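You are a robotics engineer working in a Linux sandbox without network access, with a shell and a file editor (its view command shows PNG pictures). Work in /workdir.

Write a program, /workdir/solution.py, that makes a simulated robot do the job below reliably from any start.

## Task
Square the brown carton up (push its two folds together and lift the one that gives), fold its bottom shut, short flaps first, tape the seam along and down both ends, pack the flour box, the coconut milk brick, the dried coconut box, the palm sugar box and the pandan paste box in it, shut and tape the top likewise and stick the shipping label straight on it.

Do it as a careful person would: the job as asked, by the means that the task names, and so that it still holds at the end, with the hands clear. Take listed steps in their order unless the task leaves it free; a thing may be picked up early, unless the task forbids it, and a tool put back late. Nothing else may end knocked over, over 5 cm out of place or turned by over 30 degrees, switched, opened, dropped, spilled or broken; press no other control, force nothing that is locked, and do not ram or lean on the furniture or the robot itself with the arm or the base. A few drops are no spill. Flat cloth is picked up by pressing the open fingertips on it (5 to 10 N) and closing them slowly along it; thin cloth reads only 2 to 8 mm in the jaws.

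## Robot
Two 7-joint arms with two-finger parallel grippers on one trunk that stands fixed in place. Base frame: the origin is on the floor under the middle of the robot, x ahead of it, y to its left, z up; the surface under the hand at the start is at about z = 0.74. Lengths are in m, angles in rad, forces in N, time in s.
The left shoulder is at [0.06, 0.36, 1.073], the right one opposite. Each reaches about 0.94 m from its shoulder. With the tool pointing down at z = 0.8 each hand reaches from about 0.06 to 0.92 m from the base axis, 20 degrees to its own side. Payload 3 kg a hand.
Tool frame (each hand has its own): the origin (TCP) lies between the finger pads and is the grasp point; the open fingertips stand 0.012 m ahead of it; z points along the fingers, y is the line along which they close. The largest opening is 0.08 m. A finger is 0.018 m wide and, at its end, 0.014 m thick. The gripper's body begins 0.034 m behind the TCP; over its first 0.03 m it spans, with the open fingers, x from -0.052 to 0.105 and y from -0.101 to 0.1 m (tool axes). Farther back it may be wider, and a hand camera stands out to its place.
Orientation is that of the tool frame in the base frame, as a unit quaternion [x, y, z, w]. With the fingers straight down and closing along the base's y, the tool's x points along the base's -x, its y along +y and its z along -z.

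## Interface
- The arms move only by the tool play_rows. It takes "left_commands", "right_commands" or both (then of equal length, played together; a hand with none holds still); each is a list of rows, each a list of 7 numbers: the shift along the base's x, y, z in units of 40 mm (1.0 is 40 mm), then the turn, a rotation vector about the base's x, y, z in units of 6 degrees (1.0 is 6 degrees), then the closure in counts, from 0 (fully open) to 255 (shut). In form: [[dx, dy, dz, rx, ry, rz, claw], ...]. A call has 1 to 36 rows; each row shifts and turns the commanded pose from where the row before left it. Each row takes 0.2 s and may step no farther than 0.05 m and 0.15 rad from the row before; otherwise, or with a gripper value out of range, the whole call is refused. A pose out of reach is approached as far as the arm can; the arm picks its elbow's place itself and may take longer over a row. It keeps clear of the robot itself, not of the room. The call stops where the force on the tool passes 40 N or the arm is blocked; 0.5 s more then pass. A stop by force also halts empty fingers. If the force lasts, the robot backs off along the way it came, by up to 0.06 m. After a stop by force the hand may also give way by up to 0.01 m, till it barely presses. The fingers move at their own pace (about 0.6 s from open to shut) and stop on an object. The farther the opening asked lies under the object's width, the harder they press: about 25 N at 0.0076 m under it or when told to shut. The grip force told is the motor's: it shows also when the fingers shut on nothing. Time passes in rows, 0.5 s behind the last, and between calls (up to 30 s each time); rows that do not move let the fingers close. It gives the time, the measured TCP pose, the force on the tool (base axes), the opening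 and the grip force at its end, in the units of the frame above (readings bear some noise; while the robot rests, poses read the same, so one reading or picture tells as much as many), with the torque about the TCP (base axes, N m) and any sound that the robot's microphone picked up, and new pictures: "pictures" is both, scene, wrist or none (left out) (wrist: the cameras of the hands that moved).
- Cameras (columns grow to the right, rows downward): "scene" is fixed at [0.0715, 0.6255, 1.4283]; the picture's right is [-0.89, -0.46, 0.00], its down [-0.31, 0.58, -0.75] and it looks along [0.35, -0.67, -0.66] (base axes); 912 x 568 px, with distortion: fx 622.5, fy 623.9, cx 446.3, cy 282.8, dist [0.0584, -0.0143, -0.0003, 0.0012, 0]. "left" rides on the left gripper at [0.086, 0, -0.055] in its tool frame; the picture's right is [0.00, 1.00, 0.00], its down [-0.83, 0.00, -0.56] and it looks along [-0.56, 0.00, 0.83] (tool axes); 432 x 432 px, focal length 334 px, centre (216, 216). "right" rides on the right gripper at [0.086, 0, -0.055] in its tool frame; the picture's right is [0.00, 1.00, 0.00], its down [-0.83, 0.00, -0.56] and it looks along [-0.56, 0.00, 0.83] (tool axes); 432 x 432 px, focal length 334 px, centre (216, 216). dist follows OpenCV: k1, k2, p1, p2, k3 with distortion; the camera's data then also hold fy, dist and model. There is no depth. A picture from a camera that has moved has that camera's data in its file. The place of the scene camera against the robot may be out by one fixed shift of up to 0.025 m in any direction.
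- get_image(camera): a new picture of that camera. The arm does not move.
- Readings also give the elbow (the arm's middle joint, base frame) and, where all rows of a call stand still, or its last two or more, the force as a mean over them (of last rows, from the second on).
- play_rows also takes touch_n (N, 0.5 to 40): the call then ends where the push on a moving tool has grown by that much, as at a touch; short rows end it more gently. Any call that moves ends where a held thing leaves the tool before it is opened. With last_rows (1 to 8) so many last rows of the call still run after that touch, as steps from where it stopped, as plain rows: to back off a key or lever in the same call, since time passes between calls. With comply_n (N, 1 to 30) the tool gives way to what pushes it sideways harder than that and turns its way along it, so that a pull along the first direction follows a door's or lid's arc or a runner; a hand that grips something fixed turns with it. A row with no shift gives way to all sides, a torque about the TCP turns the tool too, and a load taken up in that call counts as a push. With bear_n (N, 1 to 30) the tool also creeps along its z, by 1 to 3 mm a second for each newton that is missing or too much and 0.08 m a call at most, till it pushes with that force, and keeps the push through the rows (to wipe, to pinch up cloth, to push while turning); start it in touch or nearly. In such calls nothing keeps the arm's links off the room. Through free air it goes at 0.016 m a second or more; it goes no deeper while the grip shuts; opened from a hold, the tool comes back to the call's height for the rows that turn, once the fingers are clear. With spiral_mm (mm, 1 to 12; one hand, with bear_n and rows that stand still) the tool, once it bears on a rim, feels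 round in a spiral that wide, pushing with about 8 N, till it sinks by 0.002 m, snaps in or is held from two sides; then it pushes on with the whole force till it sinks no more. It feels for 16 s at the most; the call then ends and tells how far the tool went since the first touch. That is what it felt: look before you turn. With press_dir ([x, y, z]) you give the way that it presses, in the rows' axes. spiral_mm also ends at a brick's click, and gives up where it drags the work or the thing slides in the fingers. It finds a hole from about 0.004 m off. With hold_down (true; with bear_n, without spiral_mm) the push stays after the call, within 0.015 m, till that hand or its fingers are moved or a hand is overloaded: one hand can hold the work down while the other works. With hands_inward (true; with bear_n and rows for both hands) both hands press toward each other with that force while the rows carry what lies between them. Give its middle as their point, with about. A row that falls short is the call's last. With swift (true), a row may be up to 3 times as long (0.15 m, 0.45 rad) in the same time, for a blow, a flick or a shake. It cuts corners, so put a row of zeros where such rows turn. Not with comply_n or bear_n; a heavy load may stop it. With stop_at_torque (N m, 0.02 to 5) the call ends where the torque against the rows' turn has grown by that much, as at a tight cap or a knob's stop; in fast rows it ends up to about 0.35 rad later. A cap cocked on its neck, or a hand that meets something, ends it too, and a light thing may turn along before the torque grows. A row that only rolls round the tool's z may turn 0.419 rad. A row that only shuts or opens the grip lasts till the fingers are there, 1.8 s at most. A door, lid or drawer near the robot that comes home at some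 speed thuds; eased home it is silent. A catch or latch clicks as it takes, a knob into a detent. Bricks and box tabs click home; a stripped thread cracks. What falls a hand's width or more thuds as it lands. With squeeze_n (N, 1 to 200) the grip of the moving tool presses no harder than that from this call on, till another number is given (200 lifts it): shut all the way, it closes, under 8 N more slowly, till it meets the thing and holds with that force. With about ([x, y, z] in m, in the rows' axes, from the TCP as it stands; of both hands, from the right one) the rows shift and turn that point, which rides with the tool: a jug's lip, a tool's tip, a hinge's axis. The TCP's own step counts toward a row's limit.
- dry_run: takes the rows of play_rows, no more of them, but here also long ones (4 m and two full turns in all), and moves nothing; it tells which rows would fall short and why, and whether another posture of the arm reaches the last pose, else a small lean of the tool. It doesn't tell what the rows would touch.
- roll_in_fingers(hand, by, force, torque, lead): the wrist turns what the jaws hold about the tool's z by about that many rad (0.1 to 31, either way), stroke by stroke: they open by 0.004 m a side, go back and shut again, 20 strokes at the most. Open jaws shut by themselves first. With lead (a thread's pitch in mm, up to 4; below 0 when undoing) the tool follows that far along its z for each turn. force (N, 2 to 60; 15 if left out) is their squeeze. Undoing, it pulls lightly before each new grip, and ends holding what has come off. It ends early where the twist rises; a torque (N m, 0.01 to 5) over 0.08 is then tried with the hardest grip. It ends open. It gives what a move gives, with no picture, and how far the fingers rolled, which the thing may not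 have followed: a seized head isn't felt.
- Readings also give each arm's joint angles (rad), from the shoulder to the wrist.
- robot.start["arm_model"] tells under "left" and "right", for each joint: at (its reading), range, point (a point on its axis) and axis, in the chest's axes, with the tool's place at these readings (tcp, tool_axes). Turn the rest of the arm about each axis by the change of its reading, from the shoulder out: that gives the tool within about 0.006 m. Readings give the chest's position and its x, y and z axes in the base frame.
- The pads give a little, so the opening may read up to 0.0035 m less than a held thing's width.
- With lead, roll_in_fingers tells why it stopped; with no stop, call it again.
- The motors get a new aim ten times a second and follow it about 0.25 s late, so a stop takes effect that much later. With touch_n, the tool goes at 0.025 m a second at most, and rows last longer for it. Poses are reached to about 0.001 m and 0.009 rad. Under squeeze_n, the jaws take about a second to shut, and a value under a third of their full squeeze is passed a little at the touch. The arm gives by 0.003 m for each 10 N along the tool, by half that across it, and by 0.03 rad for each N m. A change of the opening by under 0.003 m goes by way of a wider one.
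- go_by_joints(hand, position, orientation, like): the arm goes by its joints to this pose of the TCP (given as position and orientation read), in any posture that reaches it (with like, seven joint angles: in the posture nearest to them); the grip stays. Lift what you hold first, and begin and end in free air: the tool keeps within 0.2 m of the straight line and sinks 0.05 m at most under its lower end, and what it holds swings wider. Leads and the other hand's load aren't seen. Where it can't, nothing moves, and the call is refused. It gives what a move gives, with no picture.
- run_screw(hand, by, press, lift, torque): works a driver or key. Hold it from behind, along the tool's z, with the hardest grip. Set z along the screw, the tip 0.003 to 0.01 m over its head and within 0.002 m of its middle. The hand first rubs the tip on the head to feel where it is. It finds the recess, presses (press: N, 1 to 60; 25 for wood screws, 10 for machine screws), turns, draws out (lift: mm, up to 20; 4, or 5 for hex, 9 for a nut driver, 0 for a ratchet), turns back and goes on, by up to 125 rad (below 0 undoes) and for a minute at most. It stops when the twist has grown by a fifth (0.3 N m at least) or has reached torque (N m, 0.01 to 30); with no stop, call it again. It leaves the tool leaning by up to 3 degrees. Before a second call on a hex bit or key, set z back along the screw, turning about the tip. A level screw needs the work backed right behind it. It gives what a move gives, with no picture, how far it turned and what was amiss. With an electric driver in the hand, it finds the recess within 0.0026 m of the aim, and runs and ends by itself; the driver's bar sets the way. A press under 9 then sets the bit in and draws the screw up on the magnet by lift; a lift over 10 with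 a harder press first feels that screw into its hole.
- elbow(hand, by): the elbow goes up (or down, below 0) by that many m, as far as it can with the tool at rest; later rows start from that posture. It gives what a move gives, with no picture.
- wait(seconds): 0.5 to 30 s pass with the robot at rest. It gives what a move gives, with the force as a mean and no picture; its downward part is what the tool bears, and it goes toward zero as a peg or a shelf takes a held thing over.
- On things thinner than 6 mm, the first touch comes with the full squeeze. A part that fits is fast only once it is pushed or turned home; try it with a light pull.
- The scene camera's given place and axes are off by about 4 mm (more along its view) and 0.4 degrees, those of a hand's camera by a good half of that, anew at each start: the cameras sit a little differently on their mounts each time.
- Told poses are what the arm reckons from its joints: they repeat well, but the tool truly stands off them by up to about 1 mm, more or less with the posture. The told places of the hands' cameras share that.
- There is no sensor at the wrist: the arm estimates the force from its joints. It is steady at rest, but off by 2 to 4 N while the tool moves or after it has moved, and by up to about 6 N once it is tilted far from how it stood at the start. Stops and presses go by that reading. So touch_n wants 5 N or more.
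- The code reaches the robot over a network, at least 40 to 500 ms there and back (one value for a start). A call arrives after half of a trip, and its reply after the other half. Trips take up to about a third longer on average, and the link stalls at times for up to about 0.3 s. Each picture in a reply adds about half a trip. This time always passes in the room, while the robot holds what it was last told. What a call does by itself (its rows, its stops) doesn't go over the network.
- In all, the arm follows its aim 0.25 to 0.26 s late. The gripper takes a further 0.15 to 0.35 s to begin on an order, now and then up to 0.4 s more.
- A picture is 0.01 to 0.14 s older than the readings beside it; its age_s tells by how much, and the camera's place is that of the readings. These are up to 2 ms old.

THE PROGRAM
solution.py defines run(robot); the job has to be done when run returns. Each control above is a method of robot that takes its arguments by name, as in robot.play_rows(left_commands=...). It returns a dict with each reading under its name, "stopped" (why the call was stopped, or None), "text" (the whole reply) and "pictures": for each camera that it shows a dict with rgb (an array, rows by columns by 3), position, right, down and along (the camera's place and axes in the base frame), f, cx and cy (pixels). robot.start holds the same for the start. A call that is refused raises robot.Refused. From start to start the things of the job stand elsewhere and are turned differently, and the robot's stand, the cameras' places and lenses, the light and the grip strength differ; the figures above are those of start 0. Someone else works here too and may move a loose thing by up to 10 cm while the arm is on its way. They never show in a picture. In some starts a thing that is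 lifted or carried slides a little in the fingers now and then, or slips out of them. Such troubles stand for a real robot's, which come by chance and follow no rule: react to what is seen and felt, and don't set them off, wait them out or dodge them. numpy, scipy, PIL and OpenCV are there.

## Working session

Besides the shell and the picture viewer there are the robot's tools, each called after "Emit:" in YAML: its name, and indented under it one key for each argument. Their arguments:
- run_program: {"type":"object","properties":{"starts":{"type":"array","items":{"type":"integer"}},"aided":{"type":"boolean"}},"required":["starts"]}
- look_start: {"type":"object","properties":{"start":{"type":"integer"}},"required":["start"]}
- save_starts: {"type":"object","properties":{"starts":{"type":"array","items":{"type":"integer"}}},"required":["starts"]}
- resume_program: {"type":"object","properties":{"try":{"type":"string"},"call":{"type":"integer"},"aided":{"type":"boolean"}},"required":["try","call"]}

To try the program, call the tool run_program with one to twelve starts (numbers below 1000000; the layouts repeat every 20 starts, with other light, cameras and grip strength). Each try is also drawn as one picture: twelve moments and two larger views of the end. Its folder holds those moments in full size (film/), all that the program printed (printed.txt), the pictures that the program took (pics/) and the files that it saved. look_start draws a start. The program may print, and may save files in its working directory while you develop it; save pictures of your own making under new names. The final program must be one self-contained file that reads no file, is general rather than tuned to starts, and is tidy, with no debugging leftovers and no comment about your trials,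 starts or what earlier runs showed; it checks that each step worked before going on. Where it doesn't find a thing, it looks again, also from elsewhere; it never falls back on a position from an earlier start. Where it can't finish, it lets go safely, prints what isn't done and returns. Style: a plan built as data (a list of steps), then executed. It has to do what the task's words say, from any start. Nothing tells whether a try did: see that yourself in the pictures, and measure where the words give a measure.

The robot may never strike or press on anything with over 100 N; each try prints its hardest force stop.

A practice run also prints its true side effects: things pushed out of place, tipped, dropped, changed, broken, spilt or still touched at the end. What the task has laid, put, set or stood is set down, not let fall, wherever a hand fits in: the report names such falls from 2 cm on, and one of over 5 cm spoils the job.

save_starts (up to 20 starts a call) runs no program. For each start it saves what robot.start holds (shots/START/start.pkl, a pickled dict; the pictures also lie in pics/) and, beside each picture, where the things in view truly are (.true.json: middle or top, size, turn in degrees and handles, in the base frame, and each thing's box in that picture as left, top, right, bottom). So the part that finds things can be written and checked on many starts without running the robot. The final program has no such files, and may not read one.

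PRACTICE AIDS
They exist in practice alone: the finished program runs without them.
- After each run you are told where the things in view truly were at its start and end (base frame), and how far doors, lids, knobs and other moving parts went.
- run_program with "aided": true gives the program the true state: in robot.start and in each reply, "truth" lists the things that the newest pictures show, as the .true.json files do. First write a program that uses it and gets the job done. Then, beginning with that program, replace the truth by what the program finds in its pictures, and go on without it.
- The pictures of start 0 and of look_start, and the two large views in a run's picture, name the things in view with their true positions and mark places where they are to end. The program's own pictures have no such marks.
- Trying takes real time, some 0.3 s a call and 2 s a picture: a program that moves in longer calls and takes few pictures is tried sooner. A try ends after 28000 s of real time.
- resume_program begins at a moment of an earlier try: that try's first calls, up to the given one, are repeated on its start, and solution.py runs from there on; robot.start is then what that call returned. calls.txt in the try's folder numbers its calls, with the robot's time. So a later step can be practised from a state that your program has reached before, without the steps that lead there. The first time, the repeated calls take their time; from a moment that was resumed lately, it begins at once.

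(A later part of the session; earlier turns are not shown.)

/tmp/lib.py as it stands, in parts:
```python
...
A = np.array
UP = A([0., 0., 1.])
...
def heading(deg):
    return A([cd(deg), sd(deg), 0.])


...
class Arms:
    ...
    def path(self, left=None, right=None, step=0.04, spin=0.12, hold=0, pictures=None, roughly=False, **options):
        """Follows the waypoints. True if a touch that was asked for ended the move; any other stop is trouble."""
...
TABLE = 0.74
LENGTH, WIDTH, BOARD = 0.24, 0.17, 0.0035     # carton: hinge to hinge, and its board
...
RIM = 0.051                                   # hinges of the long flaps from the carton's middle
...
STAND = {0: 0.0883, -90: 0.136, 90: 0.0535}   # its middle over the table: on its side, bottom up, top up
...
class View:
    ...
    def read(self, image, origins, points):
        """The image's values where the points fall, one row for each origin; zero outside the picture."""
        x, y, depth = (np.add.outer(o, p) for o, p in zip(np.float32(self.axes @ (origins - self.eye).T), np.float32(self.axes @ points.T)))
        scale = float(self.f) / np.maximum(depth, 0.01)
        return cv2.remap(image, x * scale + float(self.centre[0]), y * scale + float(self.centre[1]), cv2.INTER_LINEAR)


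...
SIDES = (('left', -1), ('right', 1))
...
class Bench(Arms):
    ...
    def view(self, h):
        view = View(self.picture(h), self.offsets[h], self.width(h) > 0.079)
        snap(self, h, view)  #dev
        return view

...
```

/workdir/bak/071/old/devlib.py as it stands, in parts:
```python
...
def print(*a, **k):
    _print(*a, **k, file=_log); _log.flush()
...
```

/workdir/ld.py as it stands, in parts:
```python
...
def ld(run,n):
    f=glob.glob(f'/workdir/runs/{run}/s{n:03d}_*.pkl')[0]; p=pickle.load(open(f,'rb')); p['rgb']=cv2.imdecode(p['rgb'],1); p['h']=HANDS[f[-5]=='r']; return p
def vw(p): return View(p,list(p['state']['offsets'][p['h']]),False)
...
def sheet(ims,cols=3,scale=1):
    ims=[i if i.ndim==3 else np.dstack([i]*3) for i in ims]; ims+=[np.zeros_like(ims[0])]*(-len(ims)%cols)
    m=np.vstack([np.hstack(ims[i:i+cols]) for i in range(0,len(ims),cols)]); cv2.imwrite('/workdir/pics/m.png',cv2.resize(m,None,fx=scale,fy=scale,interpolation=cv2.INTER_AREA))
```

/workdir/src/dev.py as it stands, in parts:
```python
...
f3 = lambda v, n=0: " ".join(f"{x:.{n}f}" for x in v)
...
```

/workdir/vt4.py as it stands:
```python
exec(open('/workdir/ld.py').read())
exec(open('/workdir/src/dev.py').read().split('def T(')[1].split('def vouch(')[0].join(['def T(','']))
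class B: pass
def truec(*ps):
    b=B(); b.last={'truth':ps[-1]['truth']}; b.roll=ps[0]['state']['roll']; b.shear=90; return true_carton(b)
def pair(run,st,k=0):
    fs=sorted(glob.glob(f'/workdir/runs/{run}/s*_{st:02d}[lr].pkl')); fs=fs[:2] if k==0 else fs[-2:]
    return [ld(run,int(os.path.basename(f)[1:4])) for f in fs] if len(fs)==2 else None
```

```bash
cd /workdir; f(){ grep -A2 "^  \[(" $1 | grep -v "^--" | paste - - - | sed 's/np.float64//g' | python3 -c "
import sys,re
for l in sys.stdin:
    m=re.match(r'\s*\[\((.*?)\)\] #(\d+) \|L (\S+ \S+ \S+) F (\S+ \S+ \S+).*\|R (\S+ \S+ \S+) F \S+ \S+ \S+ w\d+(.*?)\t\s*(\S+ \S+ \S+) shift \S+ \S+ w(\S+)\t\s*(.*)',l)
    if not m: continue
    a=[float(x.strip('() ')) for x in m[1].split(',')]
    if abs(a[0])>.115: print(' '.join(f'{x*1000:.0f}' if i!=2 else f'{x:.0f}' for i,x in enumerate(a)),'| LF',m[4],'| R',m[5],'| twU',m[7],'w',m[8],m[6].strip(),'|',m[9][:34])
"; }; f runs/071_start24/log.txt | head -17; echo; f runs/071_start10/log.txt | head -12; echo;  f runs/071_start18/log.txt | head -10; grep -h "finger_force\|grip" runs/071_start24/calls.txt | head -3; grep -c . runs/071_start24/calls.txt; sed -n 100,103p runs/071_start24/calls.txt
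```

```text
-125 -12 45 0 | LF -1 3 13 | R 709 -342 1040 | twU -2.1 0.7 -1.7 w 23.0  | 516 -118 -49.0 z 136 up -1.00  bB=
-122 -12 45 0 | LF -1 1 12 | R 706 -339 1040 | twU -3.0 1.0 -1.2 w 23.5 rip rip | 516 -118 -48.8 z 136 up -1.00  bB=
-122 -12 45 -9 | LF 0 2 12 | R 699 -346 1040 | twU -3.0 1.1 -2.4 w 23.7 snap | 516 -118 -48.8 z 136 up -1.00  bB=
-121 -12 45 9 | LF 0 4 11 | R 713 -333 1040 | twU -3.6 1.4 -1.8 w 24.2  | 516 -118 -48.8 z 136 up -1.00  bB=
144 6 -73 | LF 1 -0 -1 | R 305 129 1029 | twU -1.5 1.4 0.6 w 22.1 rip | 516 -118 -48.9 z 136 up -1.00  bB=
144 -14 -73 -4 | LF -1 5 20 | R 301 127 1009 | twU 1.3 1.7 1.7 w 22.1  | 516 -118 -49.0 z 136 up -1.00  bB=
125 -57 -73 -4 | LF -0 1 18 | R 312 113 966 | twU 3.8 1.4 0.4 w 25.3 rip | 517 -119 -48.1 z 136 up -1.00  bB=
122 -57 -73 -4 | LF -1 1 19 | R 315 111 967 | twU 3.3 1.0 1.6 w 26.2  | 517 -119 -48.0 z 136 up -1.00  bB=
122 -57 -73 -13 | LF 1 0 19 | R 308 105 967 | twU 3.3 -0.2 0.9 w 26.2  | 517 -119 -48.0 z 136 up -1.00  bB=
121 -57 -73 5 | LF -1 1 19 | R 322 117 967 | twU 4.6 2.5 1.3 w 26.2  | 517 -119 -48.0 z 136 up -1.00  bB=
126 -57 -54 5 | LF -1 3 18 | R 346 88 1020 | twU 0.5 0.6 -0.7 w 26.0  | 517 -119 -48.0 z 136 up -1.00  bB=
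126 -57 -47 5 | LF 0 2 18 | R 358 74 1038 | twU 2.4 1.4 -1.5 w 25.3  | 517 -119 -48.0 z 136 up -1.00  bB=
126 -57 -41 5 | LF 1 1 18 | R 367 63 1052 | twU 7.2 1.0 1.7 w 25.3  | 517 -119 -48.0 z 136 up -1.00  bB=
126 -57 -36 5 | LF 2 -1 17 | R 376 52 1063 | twU 10.3 1.1 6.0 w 25.3  | 517 -119 -48.0 z 136 up -1.00  bB=
126 -57 -31 5 | LF 2 -0 16 | R 387 40 1072 | twU 12.5 1.0 11.8 w 26.2  | 517 -119 -48.1 z 136 up -1.00  bB=
-125 -12 45 0 | LF -4 6 20 | R 746 -392 1039 | twU -3.4 -1.1 -0.5 w 23.0 rip | 557 -164 -49.5 z 136 up -1.00  bB=
-122 -12 45 0 | LF -3 5 19 | R 744 -390 1039 | twU -4.2 0.2 -1.0 w 23.7 rip | 557 -163 -49.4 z 136 up -1.00  bB=

-125 -12 45 0 | LF -3 2 16 | R 631 -345 1039 | twU -8.1 -0.5 -4.1 w 22.4 rip | 441 -120 -49.1 z 136 up -1.00  bB=
-122 -12 45 0 | LF -3 3 14 | R 629 -343 1039 | twU -8.4 1.0 -3.6 w 22.7 rip rip | 440 -120 -49.0 z 137 up -1.00  bB=
144 6 -73 | LF 1 1 -2 | R 219 128 1028 | twU 1.0 -0.5 -3.3 w 21.8  | 440 -120 -48.9 z 136 up -1.00  bB=
144 -14 -73 -4 | LF -2 2 18 | R 215 125 1009 | twU 2.6 -0.9 -1.7 w 21.8  | 440 -120 -49.0 z 136 up -1.00  bB=
125 -57 -73 -4 | LF 2 -1 16 | R 225 113 967 | twU 10.4 1.2 -3.3 w 22.1 rip rip | 441 -123 -47.2 z 136 up -1.00  bB=
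122 -57 -73 -4 | LF 1 -1 16 | R 226 111 967 | twU 11.5 1.9 -3.5 w 22.1 rip rip | 441 -124 -47.0 z 136 up -1.00  bB=
126 -57 -54 -4 | LF 2 -1 15 | R 254 82 1021 | twU 4.0 1.2 -4.1 w 22.1  | 441 -124 -47.0 z 136 up -1.00  bB=
126 -57 -47 -4 | LF 2 -2 15 | R 266 68 1037 | twU 2.8 -0.0 -4.1 w 22.1  | 441 -124 -47.0 z 136 up -1.00  bB=
126 -57 -41 -4 | LF 3 -2 15 | R 278 55 1050 | twU 5.5 2.1 -4.6 w 22.1 snap | 441 -124 -47.0 z 136 up -1.00  bB=
-125 -12 45 0 | LF -3 3 16 | R 606 -362 957 | twU -11.5 0.4 -1.2 w 22.7 rip rip snap rip | 429 -128 -52.6 z 52 up 1.00  bT=90
144 6 -73 | LF 1 -1 -2 | R 222 132 946 | twU -2.0 -0.7 -3.8 w 21.8  | 429 -128 -52.6 z 52 up 1.00  bT=90
144 -14 -73 0 | LF -6 6 21 | R 223 132 926 | twU -1.4 0.5 -4.8 w 21.8  | 429 -128 -52.6 z 52 up 1.00  bT=90

-125 -12 45 0 | LF -1 2 17 | R 701 -344 1040 | twU -3.7 1.1 -1.8 w 23.4 rip | 514 -118 -49.7 z 136 up -1.00  bB=
-122 -12 45 0 | LF -0 2 18 | R 698 -342 1040 | twU -3.4 2.0 -3.0 w 24.1 rip rip | 514 -118 -49.7 z 136 up -1.00  bB=
144 6 -73 | LF 0 -0 2 | R 299 129 1029 | twU -2.1 0.9 -0.4 w 22.0  | 514 -118 -49.6 z 136 up -1.00  bB=
144 -14 -73 -4 | LF -2 3 21 | R 295 126 1009 | twU -1.2 2.0 -0.5 w 22.0  | 514 -118 -49.8 z 136 up -1.00  bB=
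125 -57 -73 -4 | LF 0 0 20 | R 306 114 967 | twU 3.6 0.3 2.0 w 23.4 rip rip | 515 -120 -48.4 z 136 up -1.00  bB=
122 -57 -73 -4 | LF 0 -0 20 | R 308 112 967 | twU 5.5 1.0 1.8 w 24.1 rip | 515 -120 -48.4 z 136 up -1.00  bB=
126 -57 -54 -4 | LF 0 -1 20 | R 333 84 1021 | twU -1.7 1.2 -0.3 w 23.1  | 515 -120 -48.4 z 136 up -1.00  bB=
126 -57 -47 -4 | LF -0 0 21 | R 345 68 1038 | twU -0.1 0.6 0.6 w 23.1  | 515 -120 -48.4 z 136 up -1.00  bB=
126 -57 -41 -4 | LF -0 -0 21 | R 355 57 1051 | twU 4.2 2.5 1.6 w 22.7  | 515 -120 -48.4 z 136 up -1.00  bB=
126 -57 -36 -4 | LF 0 -1 20 | R 364 46 1062 | twU 8.6 2.2 3.9 w 23.1  | 515 -120 -48.4 z 136 up -1.00  bB=
544
100 335.2 s play_rows
101 342.9 s play_rows
102 346.5 s play_rows
103 348.1 s play_rows
```

```bash
cd /workdir; ls runs/071_start18 | grep "_21" | tr '\n' ' '; ls runs/071_start24 | grep "_07" | tr '\n' ' '; python3 - <<'EOF'
exec(open('/workdir/vt4.py').read())
def last(run,pat,k): return [ld(run,int(os.path.basename(f)[1:4])) for f in sorted(glob.glob(f'/workdir/runs/{run}/s*_{pat}.pkl'))][k]
ps=[last('071_start18','21l',2),last('071_start18','21l',-1),last('071_start8','21l',-1),last('071_start24','07r',3),last('071_start24','07r',-1),last('071_start24','07l',2)]
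sheet([np.ascontiguousarray(p['rgb'][...,::-1]) for p in ps])
EOF
```

```text
s059_21l.pkl s060_21r.pkl s061_21l.pkl s062_21r.pkl s063_21r.pkl s064_21l.pkl s065_21l.pkl s066_21r.pkl s067_21l.pkl s068_21r.pkl s069_21r.pkl s070_21l.pkl s071_21l.pkl s072_21r.pkl s017_07l.pkl s018_07r.pkl s019_07r.pkl s020_07l.pkl s021_07l.pkl s022_07r.pkl s023_07l.pkl s024_07r.pkl s025_07l.pkl s026_07r.pkl s027_07r.pkl s028_07l.pkl s029_07l.pkl s030_07r.pkl s031_07l.pkl s032_07r.pkl 
```

View /workdir/pics/m.png

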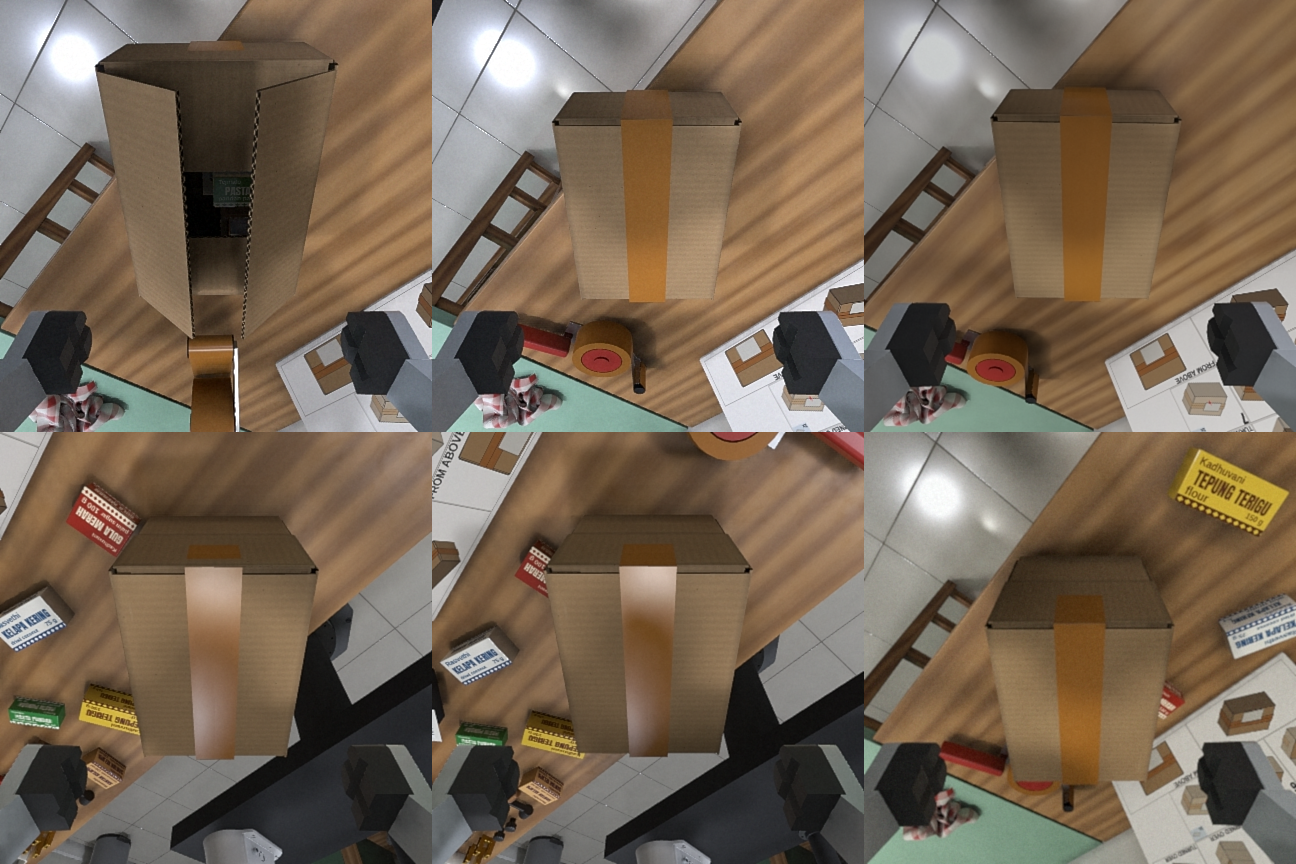

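```bash
cd /workdir; sed -n '/^22 /,/^23 /p' runs/071_start6/log.txt | cut -c1-150 | grep -v "^TROUBLE\|^STOPPED\|carton" | head -12; echo; sed -n '/^2 /,/^5 /p' runs/071_start17/log.txt | cut -c1-150 | grep -v "^TROUBLE\|^STOPPED" | tail -16; sed -n 1048p runs/071_start17/solution.py; sed -n '/^3 /,/^5 /p' runs/068_start2/log.txt | cut -c1-150 | grep -v "^TROUBLE\|^STOPPED" | tail -10; grep -h SHORT runs/071*/log.txt | cut -c1-200 | sed 's/out of reach, approached as far as the arm can//'; grep -h "label on" runs/071*/log.txt | cut -c1-50
```

```text
22 stick the label on #519 t=1562 real=1705
   label 1.47 @ 555 239 0 err 2.1 -1.3 0.3 z 75 (s90)
  [at label] #524 |L 512 239 838 F -2 -2 -0 w50 |R 540 -304 1034 F -1 0 -1 w80
  [trouble] #525 |L 512 239 840 F -1 -3 2 w0 |R 540 -304 1034 F -0 0 -0 w80
   label on 0.34 59 -14 54 0.0 {'name': 'shipping label', 'centre': [0.559, 0.24, 0.815], 'size': [0.076, 0.114, 0.0], 'yaw': -91.0, 'tilt': 0, 'foot_
   label 1.47 @ 561 239 -0 err 2.3 -1.3 0.7 z 75 (s93)
  [at label] #541 |L 519 238 837 F -1 -2 1 w50 |R 540 -305 1033 F -1 0 -2 w80
  [pinched] #542 |L 520 238 840 F -0 -2 7 w0 |R 540 -305 1033 F -1 1 -1 w80
  [pulled] #544 |L 418 239 938 F 1 -2 -1 w0 |R 540 -305 1033 F 1 -0 -1 w80
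   left in feeder 0.48
  [laid] #548 |L 446 -74 880 F -1 -2 -2 w0 |R 540 -305 1033 F 1 1 -1 w80
  [pressed] #551 |L 446 -73 879 F -1 -1 -3 w0 |R 501 -128 860 F 2 -1 -2 w0

   shear 90 0.11 0.15 0.15 0.12 0.10 0.10 0.19 0.29 0.35
   carton 0.35 @ 396 -146 -89 err 0.3 -0.8 0.1 z 89 up 0.00 res 1 rW=90 (s8)
3 turn it bottom up #33 t=132 real=152
   carton 0.30 @ 394 -145 -89 err -1.1 0.5 0.1 z 89 up -0.00 res 1 rW=90 (s10)
   spot 410 -90 room 14
  [clamp -4.0] #39 |L 377 -6 849 F -2 12 2 w30 |R 385 -282 849 F 2 -13 0 w30
  [turned] #41 |L 429 49 915 F 0 11 2 w30 |R 431 -227 914 F 3 -10 1 w30
  [down] #42 |L 430 49 892 F 1 10 9 w30 |R 431 -227 890 F 2 -12 5 w30
4 fold the short bottom flaps #44 t=161 real=185
   carton 0.20 @ 389 -83 -99 z 136 up -1.00 res 11 bW=100 lW=80 rW=80 (s12)
  [trouble] #49 |L 408 18 954 F 0 1 1 w30 |R 376 -179 954 F 2 0 4 w30 j4:0.08
   carton 0.18 @ 420 -71 -96 err -10.9 3.4 -3.2 !! z 136 up -1.00 res 5 bW=95 lW=85 rW=85 lB=31 rB=33 fB=-4 (s14)
  [tucked] #63 |L 430 27 929 F -1 -1 14 w30 |R 409 -168 927 F 0 -1 8 w30
   carton 0.21 @ 430 -74 -92 err -0.7 -1.2 0.5 z 136 up -1.00 res 2 bW=92 lW=88 rW=88 lB=65 rB=68 fB=-3 (s16)
   flaps {0: np.float64(0.18), 55: np.float64(0.18), 65: np.float64(0.21), 75: np.float64(0.22)}
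5 fold the long bottom flaps #69 t=231 real=263
        self.both([hands(0.012, 0.046, 25), hands(0.028, 0.032, 25), hands(0.028, BOARD, 25)], step=0.006)
  [turned] #42 |L 497 39 914 F 1 10 1 w30 |R 497 -237 916 F -3 -11 2 w30
  [down] #43 |L 497 38 891 F 1 10 7 w30 |R 497 -237 891 F -2 -10 4 w31
4 fold the short bottom flaps #45 t=162 real=166
   carton 0.23 @ 487 -98 -95 z 136 up -1.00 res 6 bW=96 lW=84 rW=84 (s12)
  [trouble] #51 |L 499 1 952 F 1 4 8 w30 |R 480 -199 950 F -2 -5 8 w30
   carton 0.17 @ 475 -88 -91 err -3.1 4.3 1.2 !! z 136 up -1.00 res 3 bW=93 lW=87 rW=87 lB=36 rB=40 (s14)
  [tucked] #65 |L 477 11 929 F 2 -0 9 w30 |R 474 -187 928 F -3 -2 9 w30
   carton 0.26 @ 476 -89 -91 err -1.1 0.7 0.6 z 136 up -1.00 res 2 rW=88 lB=66 rB=67 (s16)
   flaps {0: np.float64(0.2), 55: np.float64(0.23), 65: np.float64(0.26), 75: np.float64(0.23)}
5 fold the long bottom flaps #71 t=228 real=241
SHORT ['left hand : row 11 (row 11: the arm would meet the other arm; short by 0.007 m and 0.122 rad)']
SHORT ['right hand : row 8 (row 8: joint 3, 7 at its end (1 is at the shoulder); short by 0.008 m and 0.07 rad)']
SHORT ['right hand : row 8 (row 8: joint 3, 7 at its end (1 is at the shoulder); short by 0.008 m and 0.07 rad)']
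SHORT ['right hand : row 8 (row 8: joint 3, 7 at its end (1 is at the shoulder); short by 0.008 m and 0.07 rad)']
SHORT ["right hand : row 1 (row 1: the arm would meet the robot's body; short by 0.007 m and 0.0 rad)"]
SHORT ["right hand : row 1 (row 1: the arm would meet the robot's body; short by 0.013 m and 0.0 rad)"]
SHORT ['right hand : row 8 (row 8: the arm would meet the other arm; short by 0.014 m and 0.0 rad)']
SHORT ['left hand : row 8 (row 8: the arm is stretched; short by 0.01 m and 0.087 rad)']
SHORT ['left hand : row 11 (row 11: the arm would meet the other arm; short by 0.007 m and 0.122 rad)']
SHORT ['right hand : row 7 (row 7: the arm would meet the other arm; short by 0.003 m and 0.0 rad)']
SHORT ['right hand : row 6 (row 6: the arm would meet the other arm; short by 0.004 m and 0.0 rad)']
SHORT ['right hand : row 14 (row 14: the arm is stretched; short by 0.006 m and 0.105 rad)']
SHORT ['right hand : row 14 (row 14: the arm is stretched; short by 0.005 m and 0.087 rad)']
SHORT ['left hand : row 18 (row 18: joint 2, 4 at its end (1 is at the shoulder); short by 0.013 m and 0.0 rad)']
SHORT ['left hand : row 10 (row 10: the arm would meet the other arm; short by 0.006 m and 0.105 rad)']
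22 stick the label on #440 t=1265 real=1407
   label on 1.09 14 45 54 0.0 {'name': 'shipping l
22 stick the label on #391 t=1136 real=1395
   label on 0.36 67 14 54 0.0 {'name': 'shipping l
   label on 0.33 67 14 54 0.0 {'name': 'shipping l
   label on 0.37 68 14 54 -0.5 {'name': 'shipping 
22 stick the label on #397 t=1115 real=1369
   label on 1.34 7 44 54 -0.5 {'name': 'shipping l
22 stick the label on #463 t=1302 real=1443
   label on 1.21 4 42 54 0.5 {'name': 'shipping la
22 stick the label on #413 t=1246 real=1417
   label on 1.09 9 41 54 0.5 {'name': 'shipping la
22 stick the label on #500 t=1398 real=1658
   label on 1.13 6 40 54 0.0 {'name': 'shipping la
22 stick the label on #544 t=1450 real=1565
   label on 1.33 -2 44 54 0.5 {'name': 'shipping l
22 stick the label on #519 t=1562 real=1705
   label on 0.34 59 -14 54 0.0 {'name': 'shipping 
   label on 1.15 10 43 54 0.0 {'name': 'shipping l
22 stick the label on #498 t=1419 real=1503
   label on 1.24 -3 43 54 0.0 {'name': 'shipping l
```

```bash
cd /workdir; python3 - <<'EOF'
exec(open('/workdir/vt4.py').read())
def ends(views,place,roll):
    c=A([*place[:2],TABLE+STAND[roll]]); u=heading(place[3]); w=heading(place[3]+90); top=c+UP*(RIM+BOARD)
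    def contrast(view, colour, points):
        on, beside = (view.read(view.colours[colour], np.outer(aside, w), A(points)) for aside in ((-0.008, 0, 0.008), (-0.05, -0.04, 0.04, 0.05)))
        return on.mean(0) - np.median(beside, axis=0)
    return [[contrast(view, col, [top + s * u * (LENGTH / 2 + BOARD) - UP * down for down in (0.012, 0.03, 0.046)]) for col in ('warmth','light')] for view, (_, s) in zip(views, SIDES)]
for s in (8,18,24,14,6):
  for st in (7,21):
    run=f'071_start{s}'; fs=sorted(glob.glob(f'/workdir/runs/{run}/s*_{st:02d}[lr].pkl'))
    if not fs: continue
    for k,pr in (('before',fs[:2]),('after',fs[-2:])):
        ps=[ld(run,int(os.path.basename(f)[1:4])) for f in pr]; c,_=truec(*ps)
        if c is None: continue
        e=ends([vw(p) for p in ps],c,ps[0]['state']['roll']); print(s,st,k,' | '.join(f3(x[0]*100)+' / '+f3(x[1]*100) for x in e))
EOF
```

```text
8 7 before 0 -0 -1 / 5 3 5 | 0 -1 0 / -2 -1 -2
8 7 after 42 38 35 / -6 -3 1 | 71 70 68 / -19 -20 -18
8 21 before -0 1 7 / 2 4 2 | 1 2 31 / 1 -1 -8
8 21 after 50 57 55 / -4 -10 -9 | 65 63 62 / -16 -14 -13
18 7 before 0 -0 0 / 3 2 4 | 1 -1 -1 / -2 -2 -1
18 7 after 46 49 48 / -1 -7 -4 | 67 69 65 / -16 -17 -15
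18 21 before 1 0 3 / -3 4 5 | 0 0 17 / 4 0 -3
18 21 after 28 23 24 / 3 4 5 | 58 69 68 / -12 -16 -15
24 7 before 1 -1 0 / 2 4 4 | 2 0 0 / 3 -2 -2
24 7 after 63 63 52 / -10 -10 -0 | 56 78 71 / -13 -23 -18
14 7 before 1 0 -2 / 6 2 4 | -0 -1 -1 / 0 2 1
14 7 after 46 47 43 / -3 -5 -2 | 74 72 69 / -20 -18 -16
14 21 before 0 0 10 / 2 3 2 | -1 -2 34 / -0 -1 -11
14 21 after 73 78 77 / -17 -19 -18 | 66 70 64 / -15 -16 -11
6 7 before -0 -1 0 / 6 3 4 | -0 -2 -1 / 2 3 1
6 7 after 75 75 72 / -20 -20 -18 | 60 65 59 / -12 -18 -11
6 21 before -1 1 14 / 5 2 -1 | 1 2 16 / 4 -2 -5
6 21 after 78 85 86 / -20 -23 -23 | 46 62 63 / -4 -11 -12
```

```bash
cd /workdir; ls; wc -l src/*.py; cat mk.sh
```

```text
__pycache__
bak
bk.py
ce
ed.py
exp
geo.py
kin.py
layouts.pk
ld.py
lg
lg2
lg3
lg4
lg5
lgs
mk.sh
mk20
mksum.py
mock.py
mont.py
pics
pm.py
reach.py
rooms.py
runs
shots
solution.py
src
st.py
start0
tb
tools.py
vt.py
vt1.py
vt2.py
vt3.py
vt4.py
  235 src/bench.py
  269 src/carton.py
   15 src/consts.py
  203 src/core.py
   94 src/dev.py
  117 src/label.py
  244 src/pack.py
   52 src/plan.py
  207 src/tape.py
  265 src/vision.py
 1701 total
#!/bin/bash
cd /workdir; (cat src/core.py src/dev.py $(cat src/PARTS); for x in "$@"; do if [ -f "$x" ]; then cat $x; else echo "$x"; fi; done) > solution.py
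```

```bash
cd /workdir; cat src/core.py src/dev.py src/consts.py
```

```text
import contextlib
import itertools
import math

import cv2
import numpy as np
from scipy.spatial.transform import Rotation as Rot

cv2.setNumThreads(1)
A = np.array
UP = A([0., 0., 1.])
HANDS = ('left', 'right')
DOWN = A([[-1., 0., 0.], [0., 1., 0.], [0., 0., -1.]])
TIP = 0.012                                   # fingertips ahead of the TCP
CAM_AT = A([0.086, 0., -0.055])               # hand camera in the tool frame
CAM_AXES = np.column_stack([[0, 1, 0], [-0.828, 0, -0.5607], [-0.5607, 0, 0.828]])


class Trouble(Exception):
    """A step did not work out."""


class Slipped(Trouble):
    """A held thing left the fingers."""


def sd(deg):
    return np.sin(np.radians(deg))


def cd(deg):
    return np.cos(np.radians(deg))


def unit(v):
    v = A(v, float)
    return v / np.linalg.norm(v)


def turn(axis, deg):
    return Rot.from_rotvec(unit(axis) * math.radians(deg)).as_matrix()


def heading(deg):
    return A([cd(deg), sd(deg), 0.])


def bearing(v):
    return math.degrees(math.atan2(v[1], v[0]))


def wrap(deg, period=360.):
    return (deg + period / 2) % period - period / 2


def angle_between(R0, R1):
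    return math.degrees(Rot.from_matrix(R1 @ R0.T).magnitude())


def tool(z, camera):
    """Tool orientation with the fingers along z and the camera on the given side."""
    z = unit(z)
    x = unit(A(camera, float) - z * (A(camera, float) @ z))
    return np.column_stack([x, np.cross(z, x), z])


def view_pose(eye, target, right=(0, 1, 0)):
    """Tool pose that puts the hand's camera at eye, looking at target."""
    along = unit(A(target) - A(eye))
    r = unit(A(right, float) - along * (A(right, float) @ along))
    R = Rot.from_matrix(np.column_stack([r, np.cross(along, r), along]) @ CAM_AXES.T).as_matrix()
    return A(eye) - R @ CAM_AT, R


def claw(opening):
    return int(round(np.clip(255 * (1 - opening / 0.08), 0, 255)))


class Arms:
    """Moves to absolute poses on top of play_rows; keeps the commanded pose of each hand."""

    def __init__(self, robot):
        self.robot = robot
        self.last = robot.start
        self.sounds = ''
        self.p, self.R, self.c = {}, {}, {}
        for h in HANDS:
            self.sync(h)
            self.c[h] = 255 if self.last[h + '_finger_force'] > 3 else claw(self.width(h))

    def call(self, control, **arguments):
        watchdog()
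        reply = getattr(self.robot, control)(**arguments)
        self.last = {**self.last, **reply}
        self.sounds += ' '.join(line for line in reply['text'].split('\n') if line.startswith('heard'))
        return reply

    def pos(self, h):
        return A(self.last[h + '_position'], float)

    def rot(self, h):
        return Rot.from_quat(self.last[h + '_orientation']).as_matrix()

    def force(self, h):
        return A(self.last[h + '_ft_force'], float)

    def width(self, h):
        return self.last[h + '_gripper_width']

    def joints(self, h):
        return A(self.last[h + '_joint angles'], float)

    def sync(self, h):
        self.p[h], self.R[h] = self.pos(h), self.rot(h)

    def _interpolate(self, paths, step, spin):
        """Poses and closures row by row; a waypoint is (position, orientation[, closure]), None for no change."""
        now = {h: (self.p[h], self.R[h], self.c[h]) for h in paths}
        rows = []
        for k in range(max(map(len, paths.values()))):
            legs, n = {}, 1
            for h, path in paths.items():
                p0, R0, c0 = now[h]
                w = path[min(k, len(path) - 1)]
                p = p0 if w[0] is None else A(w[0], float)
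                R = R0 if w[1] is None else w[1]
                c = w[2] if len(w) > 2 else c0
                rv = Rot.from_matrix(R @ R0.T).as_rotvec()
                n = max(n, math.ceil(np.linalg.norm(p - p0) / step - 1e-6), math.ceil(np.linalg.norm(rv) / spin - 1e-6))
                legs[h], now[h] = (p0, p - p0, R0, rv, c), (p, R, c)
            for i in range(1, n + 1):
                rows.append({h: (p0 + d * i / n, Rot.from_rotvec(rv * i / n).as_matrix() @ R0, c)
                             for h, (p0, d, R0, rv, c) in legs.items()})
        return rows

    def _commands(self, rows):
        out = {}
        for h in rows[0]:
            p0, R0, out[h + '_commands'] = self.p[h], self.R[h], []
            for row in rows:
                p, R, c = row[h]
                rv = Rot.from_matrix(R @ R0.T).as_rotvec()
                out[h + '_commands'].append([*map(float, (p - p0) / 0.04), *map(float, np.degrees(rv) / 6), int(c)])
                p0, R0 = p, R
        return out

    def path(self, left=None, right=None, step=0.04, spin=0.12, hold=0, pictures=None, roughly=False, **options):
        """Follows the waypoints. True if a touch that was asked for ended the move; any other stop is trouble."""
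        paths = {h: v for h, v in (('left', left), ('right', right)) if v is not None}
        rows = self._interpolate(paths, step, spin)
        rows += rows[-1:] * hold
        for first in range(0, len(rows), 36):
            chunk = rows[first:first + 36]
            final = first + 36 >= len(rows)
            extra = {'pictures': pictures} if pictures and final else {}
            reply = self.call('play_rows', **self._commands(chunk), **extra, **options)
            why = reply['stopped']
            for h in paths:
                self.p[h], self.R[h], self.c[h] = chunk[-1][h]
            if why:
                note('STOPPED', why)
                touched, slipped = 'as was asked' in why, 'left the tool' in why
                for h in paths if touched or slipped else HANDS:
                    self.sync(h)
                if touched:
                    return True
                raise (Slipped if slipped else Trouble)(why)
            for h in paths:
                if f'{h} hand out of reach' in reply['text']:
                    note('SHORT', [l[:160] for l in reply['text'].split('\n') if 'short' in l])
                    missed = np.linalg.norm(self.pos(h) - self.p[h]) > 0.009 or angle_between(self.rot(h), self.R[h]) > 1.6
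                    self.sync(h)
                    if missed and roughly:
                        return False
                    if missed:
                        raise Trouble(f'the {h} hand cannot get there')
        return False

    def go(self, h, p=None, R=None, c=None, **kw):
        return self.path(**{h: [(p, R) if c is None else (p, R, c)]}, **kw)

    def by(self, h, d, **kw):
        return self.go(h, self.p[h] + A(d), **kw)

    def grip(self, h, c, **kw):
        return self.go(h, None, None, c, **kw)

    def jump(self, h, p, R, like):
        """Goes by the joints, to the posture nearest to the given one."""
        self.call('go_by_joints', hand=h, position=[*map(float, p)], orientation=[*map(float, Rot.from_matrix(R).as_quat())], like=list(like))
        self.sync(h)

    def reaches(self, **paths):
        return 'fall short' not in self.call('dry_run', **self._commands(self._interpolate(paths, 4, 4)))['text']

    def raise_elbow(self, h):
        self.call('elbow', hand=h, by=0.2)

    def wait(self, seconds):
        self.call('wait', seconds=seconds)

    def picture(self, camera):
        return self.call('get_image', camera=camera)['pictures'][camera]
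import time, pickle, os, re, traceback, io
_log = open('log.txt', 'w')
def note(*a):
    print(*a, file=_log); _log.flush()
f3 = lambda v, n=0: " ".join(f"{x:.{n}f}" for x in v)
_t0 = time.time(); _calls = [0]; LIMIT = [1500, 3000]; LAST = 99; STATE = None; STEP = [0]; _snaps = [0]; _heard = ['']; KNOWN = {}; TRUST = 1
def watchdog():
    _calls[0] += 1
    if _calls[0] > LIMIT[0] or time.time() - _t0 > LIMIT[1]:
        note('WATCHDOG', _calls, time.time() - _t0); os._exit(3)
def show(b, tag='', hands=HANDS):
    o = f"  [{tag}] #{_calls[0]}"
    for h in hands:
        lo, hi = A([-2.862,-1.728,-2.862,.105,-2.862,-.576,-3.648]), A([2.862,1.728,2.862,3.037,2.862,3.124,2.077]); q = b.joints(h); m = np.minimum(q - lo, hi - q)
        o += f" |{h[0].upper()} {f3(b.pos(h)*1000)} F {f3(b.force(h),0)} w{b.width(h)*1000:.0f}" + (f" j{m.argmin()+1}:{m.min():.2f}" if m.min() < .15 else '')
    if b.sounds != _heard[0]: o += ' ' + ' '.join(re.findall(r'snap|rip|thud|click|crack', b.sounds[len(_heard[0]):] if b.sounds.startswith(_heard[0]) else b.sounds))
    _heard[0] = b.sounds
    note(o)
def T(b, name):
    l = [t for t in b.last.get('truth', []) if t['name'] == name]
    return l[0] if l else None
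def true_carton(b):
    side = {'front': (0, 0.0868), 'back': (0, -0.0868), 'left': (-0.1218, 0), 'right': (0.1218, 0)}
    X, Y, o = [], [], ''
    for t in sorted(b.last.get('truth', []), key=lambda t: t['name'][::-1]):
        w = t['name'].split()
        if w[:2] != ['brown', 'carton'] or w[-1] == 'inside': continue
        if len(w) == 2: X.append([*side['front'], 0]); Y.append(t['centre']); continue
        if w[2] not in side: continue
        if w[3] == 'wall': X.append([*side[w[2]], 0]); Y.append(t['centre'])
        else:
            X.append([*side[w[2]], (0.051 if w[2] in ('front', 'back') else 0.047) * (1 if w[3] == 'top' else -1)]); Y.append(t['pivot'])
        if 'now' in t and abs(t['now']) > 1.5 and abs(t['now'] - 90) > 1.5 or w[3] == 'wall' and w[2] == 'right': o += f" {w[2][0]}{w[3][0].upper()}={t.get('now', 0):.0f}"
    X, Y = A(X), A(Y)
    if b.roll == 0 and b.shear < 90:
        t = T(b, 'brown carton')
        return (A([*t['centre'][:2], TABLE, t['yaw']]) if t else None), o
    if len(X) < 3 or np.linalg.matrix_rank(X - X.mean(0), 0.02) < 2: return None, o
    R = Rot.align_vectors(Y - Y.mean(0), X - X.mean(0))[0].as_matrix(); c = Y.mean(0) - R @ X.mean(0); res = np.abs(X@R.T+c-Y).max()
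    return (A([*c[:2], TABLE, wrap(bearing(R[:,0]) + 90, 180) - 90]) if res < .006 else None), f"z {c[2]*1000-740:.0f} up {R[2,2]:.2f} res {res*1000:.0f}{o}"
def vouch(b, name, place, score, tol):
    o, true = '', None
    if name == 'carton': true, o = true_carton(b)
    else:
        t = T(b, {'gun': 'red tape gun', 'label': 'shipping label'}.get(name, name))
        if t:
            true = A([*(t['handles'][0] if name == 'gun' else t['centre'])[:2], place[2], t['yaw'] + 90 * (name == 'label')]); o = f"z {t['centre'][2]*1000-740:.0f}"
    line = f"   {name[:9]} {score:.2f} @ {f3(place[:2]*1000)} {place[3]:.0f}"
    if true is not None:
        e = place - true; e[3] = wrap(e[3], 180 if name in BOXES else 360); bad = np.linalg.norm(e[:2]) > tol or abs(e[3]) > tol * 600
        line += f" err {f3(e[:2]*1000,1)} {e[3]:.1f}" + (' !!' if bad else '')
        if bad and TRUST == 0: place = true
    note(line, o, f'(s{_snaps[0]})')
    return place
def vouch_gun(b, grip, grasp):
    t = T(b, 'red tape gun')
    if t: note('   gun in hand', f3((A(t['handles'][0]) - b.pos('right')) @ b.rot('right') @ grasp.T * 1000 + grip * 1000, 1), f3((A(t['centre']) - b.pos('right')) @ b.rot('right') @ grasp.T * 1000 + grip * 1000, 1))
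def state(b):
    return {k: v for k, v in vars(b).items() if k not in ('robot', 'last', 'sounds', 'latest')}
def snap(b, h, view):
    _snaps[0] += 1; p = dict(b.last['pictures'][h]); p['rgb'] = cv2.imencode('.png', np.ascontiguousarray(p['rgb']))[1]
    pickle.dump(dict(p, truth=b.last.get('truth'), state=state(b), step=STEP[0], hands={k: (b.pos(k), b.rot(k), b.width(k)) for k in HANDS}), open(f's{_snaps[0]:03d}_{STEP[0]:02d}{h[0]}.pkl', 'wb'))
def spy(b, target, u, far):
    keep = b.p['right'], b.R['right']
    b.go('right', *view_pose(target + u * 0.2 + UP * 0.13 - far * 0.06, target, -far), 0, roughly=True); b.view('right')
    note('   label', T(b, 'shipping label')); b.go('right', *keep)
def begin(b, number, title):
    STEP[0] = number; note(f"{number} {title} #{_calls[0]} t={b.last['clock']:.0f} real={time.time()-_t0:.0f}")
    pickle.dump((number, _calls[0], state(b)), open(f'state{number:02d}.pk', 'wb'))
def restore(b):
    if STATE is None: return 0
    number, _calls[0], s = pickle.loads(STATE); vars(b).update(s)
    return number
def failed(b, trouble):
    note('TROUBLE', [f'{f.name}:{f.lineno}' for f in traceback.extract_tb(trouble.__traceback__)[1:]], str(trouble)[:200]); show(b, 'trouble')
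def fl(b):
    o = ''
    for t in sorted(b.last.get('truth', []), key=lambda t: t['name']):
        w = t['name'].split()
        if w[:2] == ['brown', 'carton'] and 'now' in t and (w[3] == ('top' if b.roll > 0 else 'bottom') or w[2:4] == ['right', 'wall']): o += f" {w[2][0]}{w[3][0].upper()}={t['now']:.1f}"
    c, _ = true_carton(b); note('        ', f3(c[:2] * 1000) + f' {c[3]:.1f}' if c is not None else '', _.split(' res')[0], o)
def load(b, run, step):
    vars(b).update(pickle.load(open(f'/workdir/runs/{run}/state{step:02d}.pk', 'rb'))[2])
    for h in HANDS: b.sync(h); b.c[h] = 255 if b.last[h + '_finger_force'] > 3 else claw(b.width(h))
def dry(b, left=None, right=None):
    paths = {h: v for h, v in (('left', left), ('right', right)) if v is not None}
    rows = b._interpolate(paths, 9, 9)
    try: return b.call('dry_run', **b._commands(rows))['text']
    except b.robot.Refused as e: return 'REFUSED ' + str(e)
def brief(text):
    out = ''
    for h, rows, why, by in re.findall(r'(left|right) hand would fall short: row ([\d, ]+) \(row \d+: ([^;]*); short by ([\d.]+) m', text):
        out += f" {h[0].upper()}{rows.replace(' ', '')}:{'meet' if 'meet' in why else why[:8]}{float(by)*1000:.0f}"
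    return out or (' ok' if 'REFUSED' not in text else text[:100])


TABLE = 0.74
LENGTH, WIDTH, BOARD = 0.24, 0.17, 0.0035     # carton: hinge to hinge, and its board
FLAP, TAPE = 0.086, 0.048
RIM = 0.051                                   # hinges of the long flaps from the carton's middle
SHORT_RIM = 0.047                             # hinges of the short flaps
STAND = {0: 0.0883, -90: 0.136, 90: 0.0535}   # its middle over the table: on its side, bottom up, top up
BOXES = {'flour box': (0.12, 0.055, 0.04), 'coconut milk brick': (0.08, 0.05, 0.036), 'dried coconut box': (0.10, 0.055, 0.038),
         'palm sugar box': (0.07, 0.052, 0.034), 'pandan paste box': (0.085, 0.034, 0.034)}
LABEL, FEEDER = (0.114, 0.076), (0.118, 0.12, 0.075)
FEEDER_BEHIND = 0.0255                        # the feeder's middle from the label's
GUN_LEVEL = 0.029                             # the gun's middle plane over the table
ROLL, ROLLER = A([0.129, 0.025, 0.]), A([0.235, -0.034, 0.])   # from the handle's middle: x to the head, z up as it lies
ROLL_RADIUS, ROLLER_RADIUS = 0.055, 0.012
```

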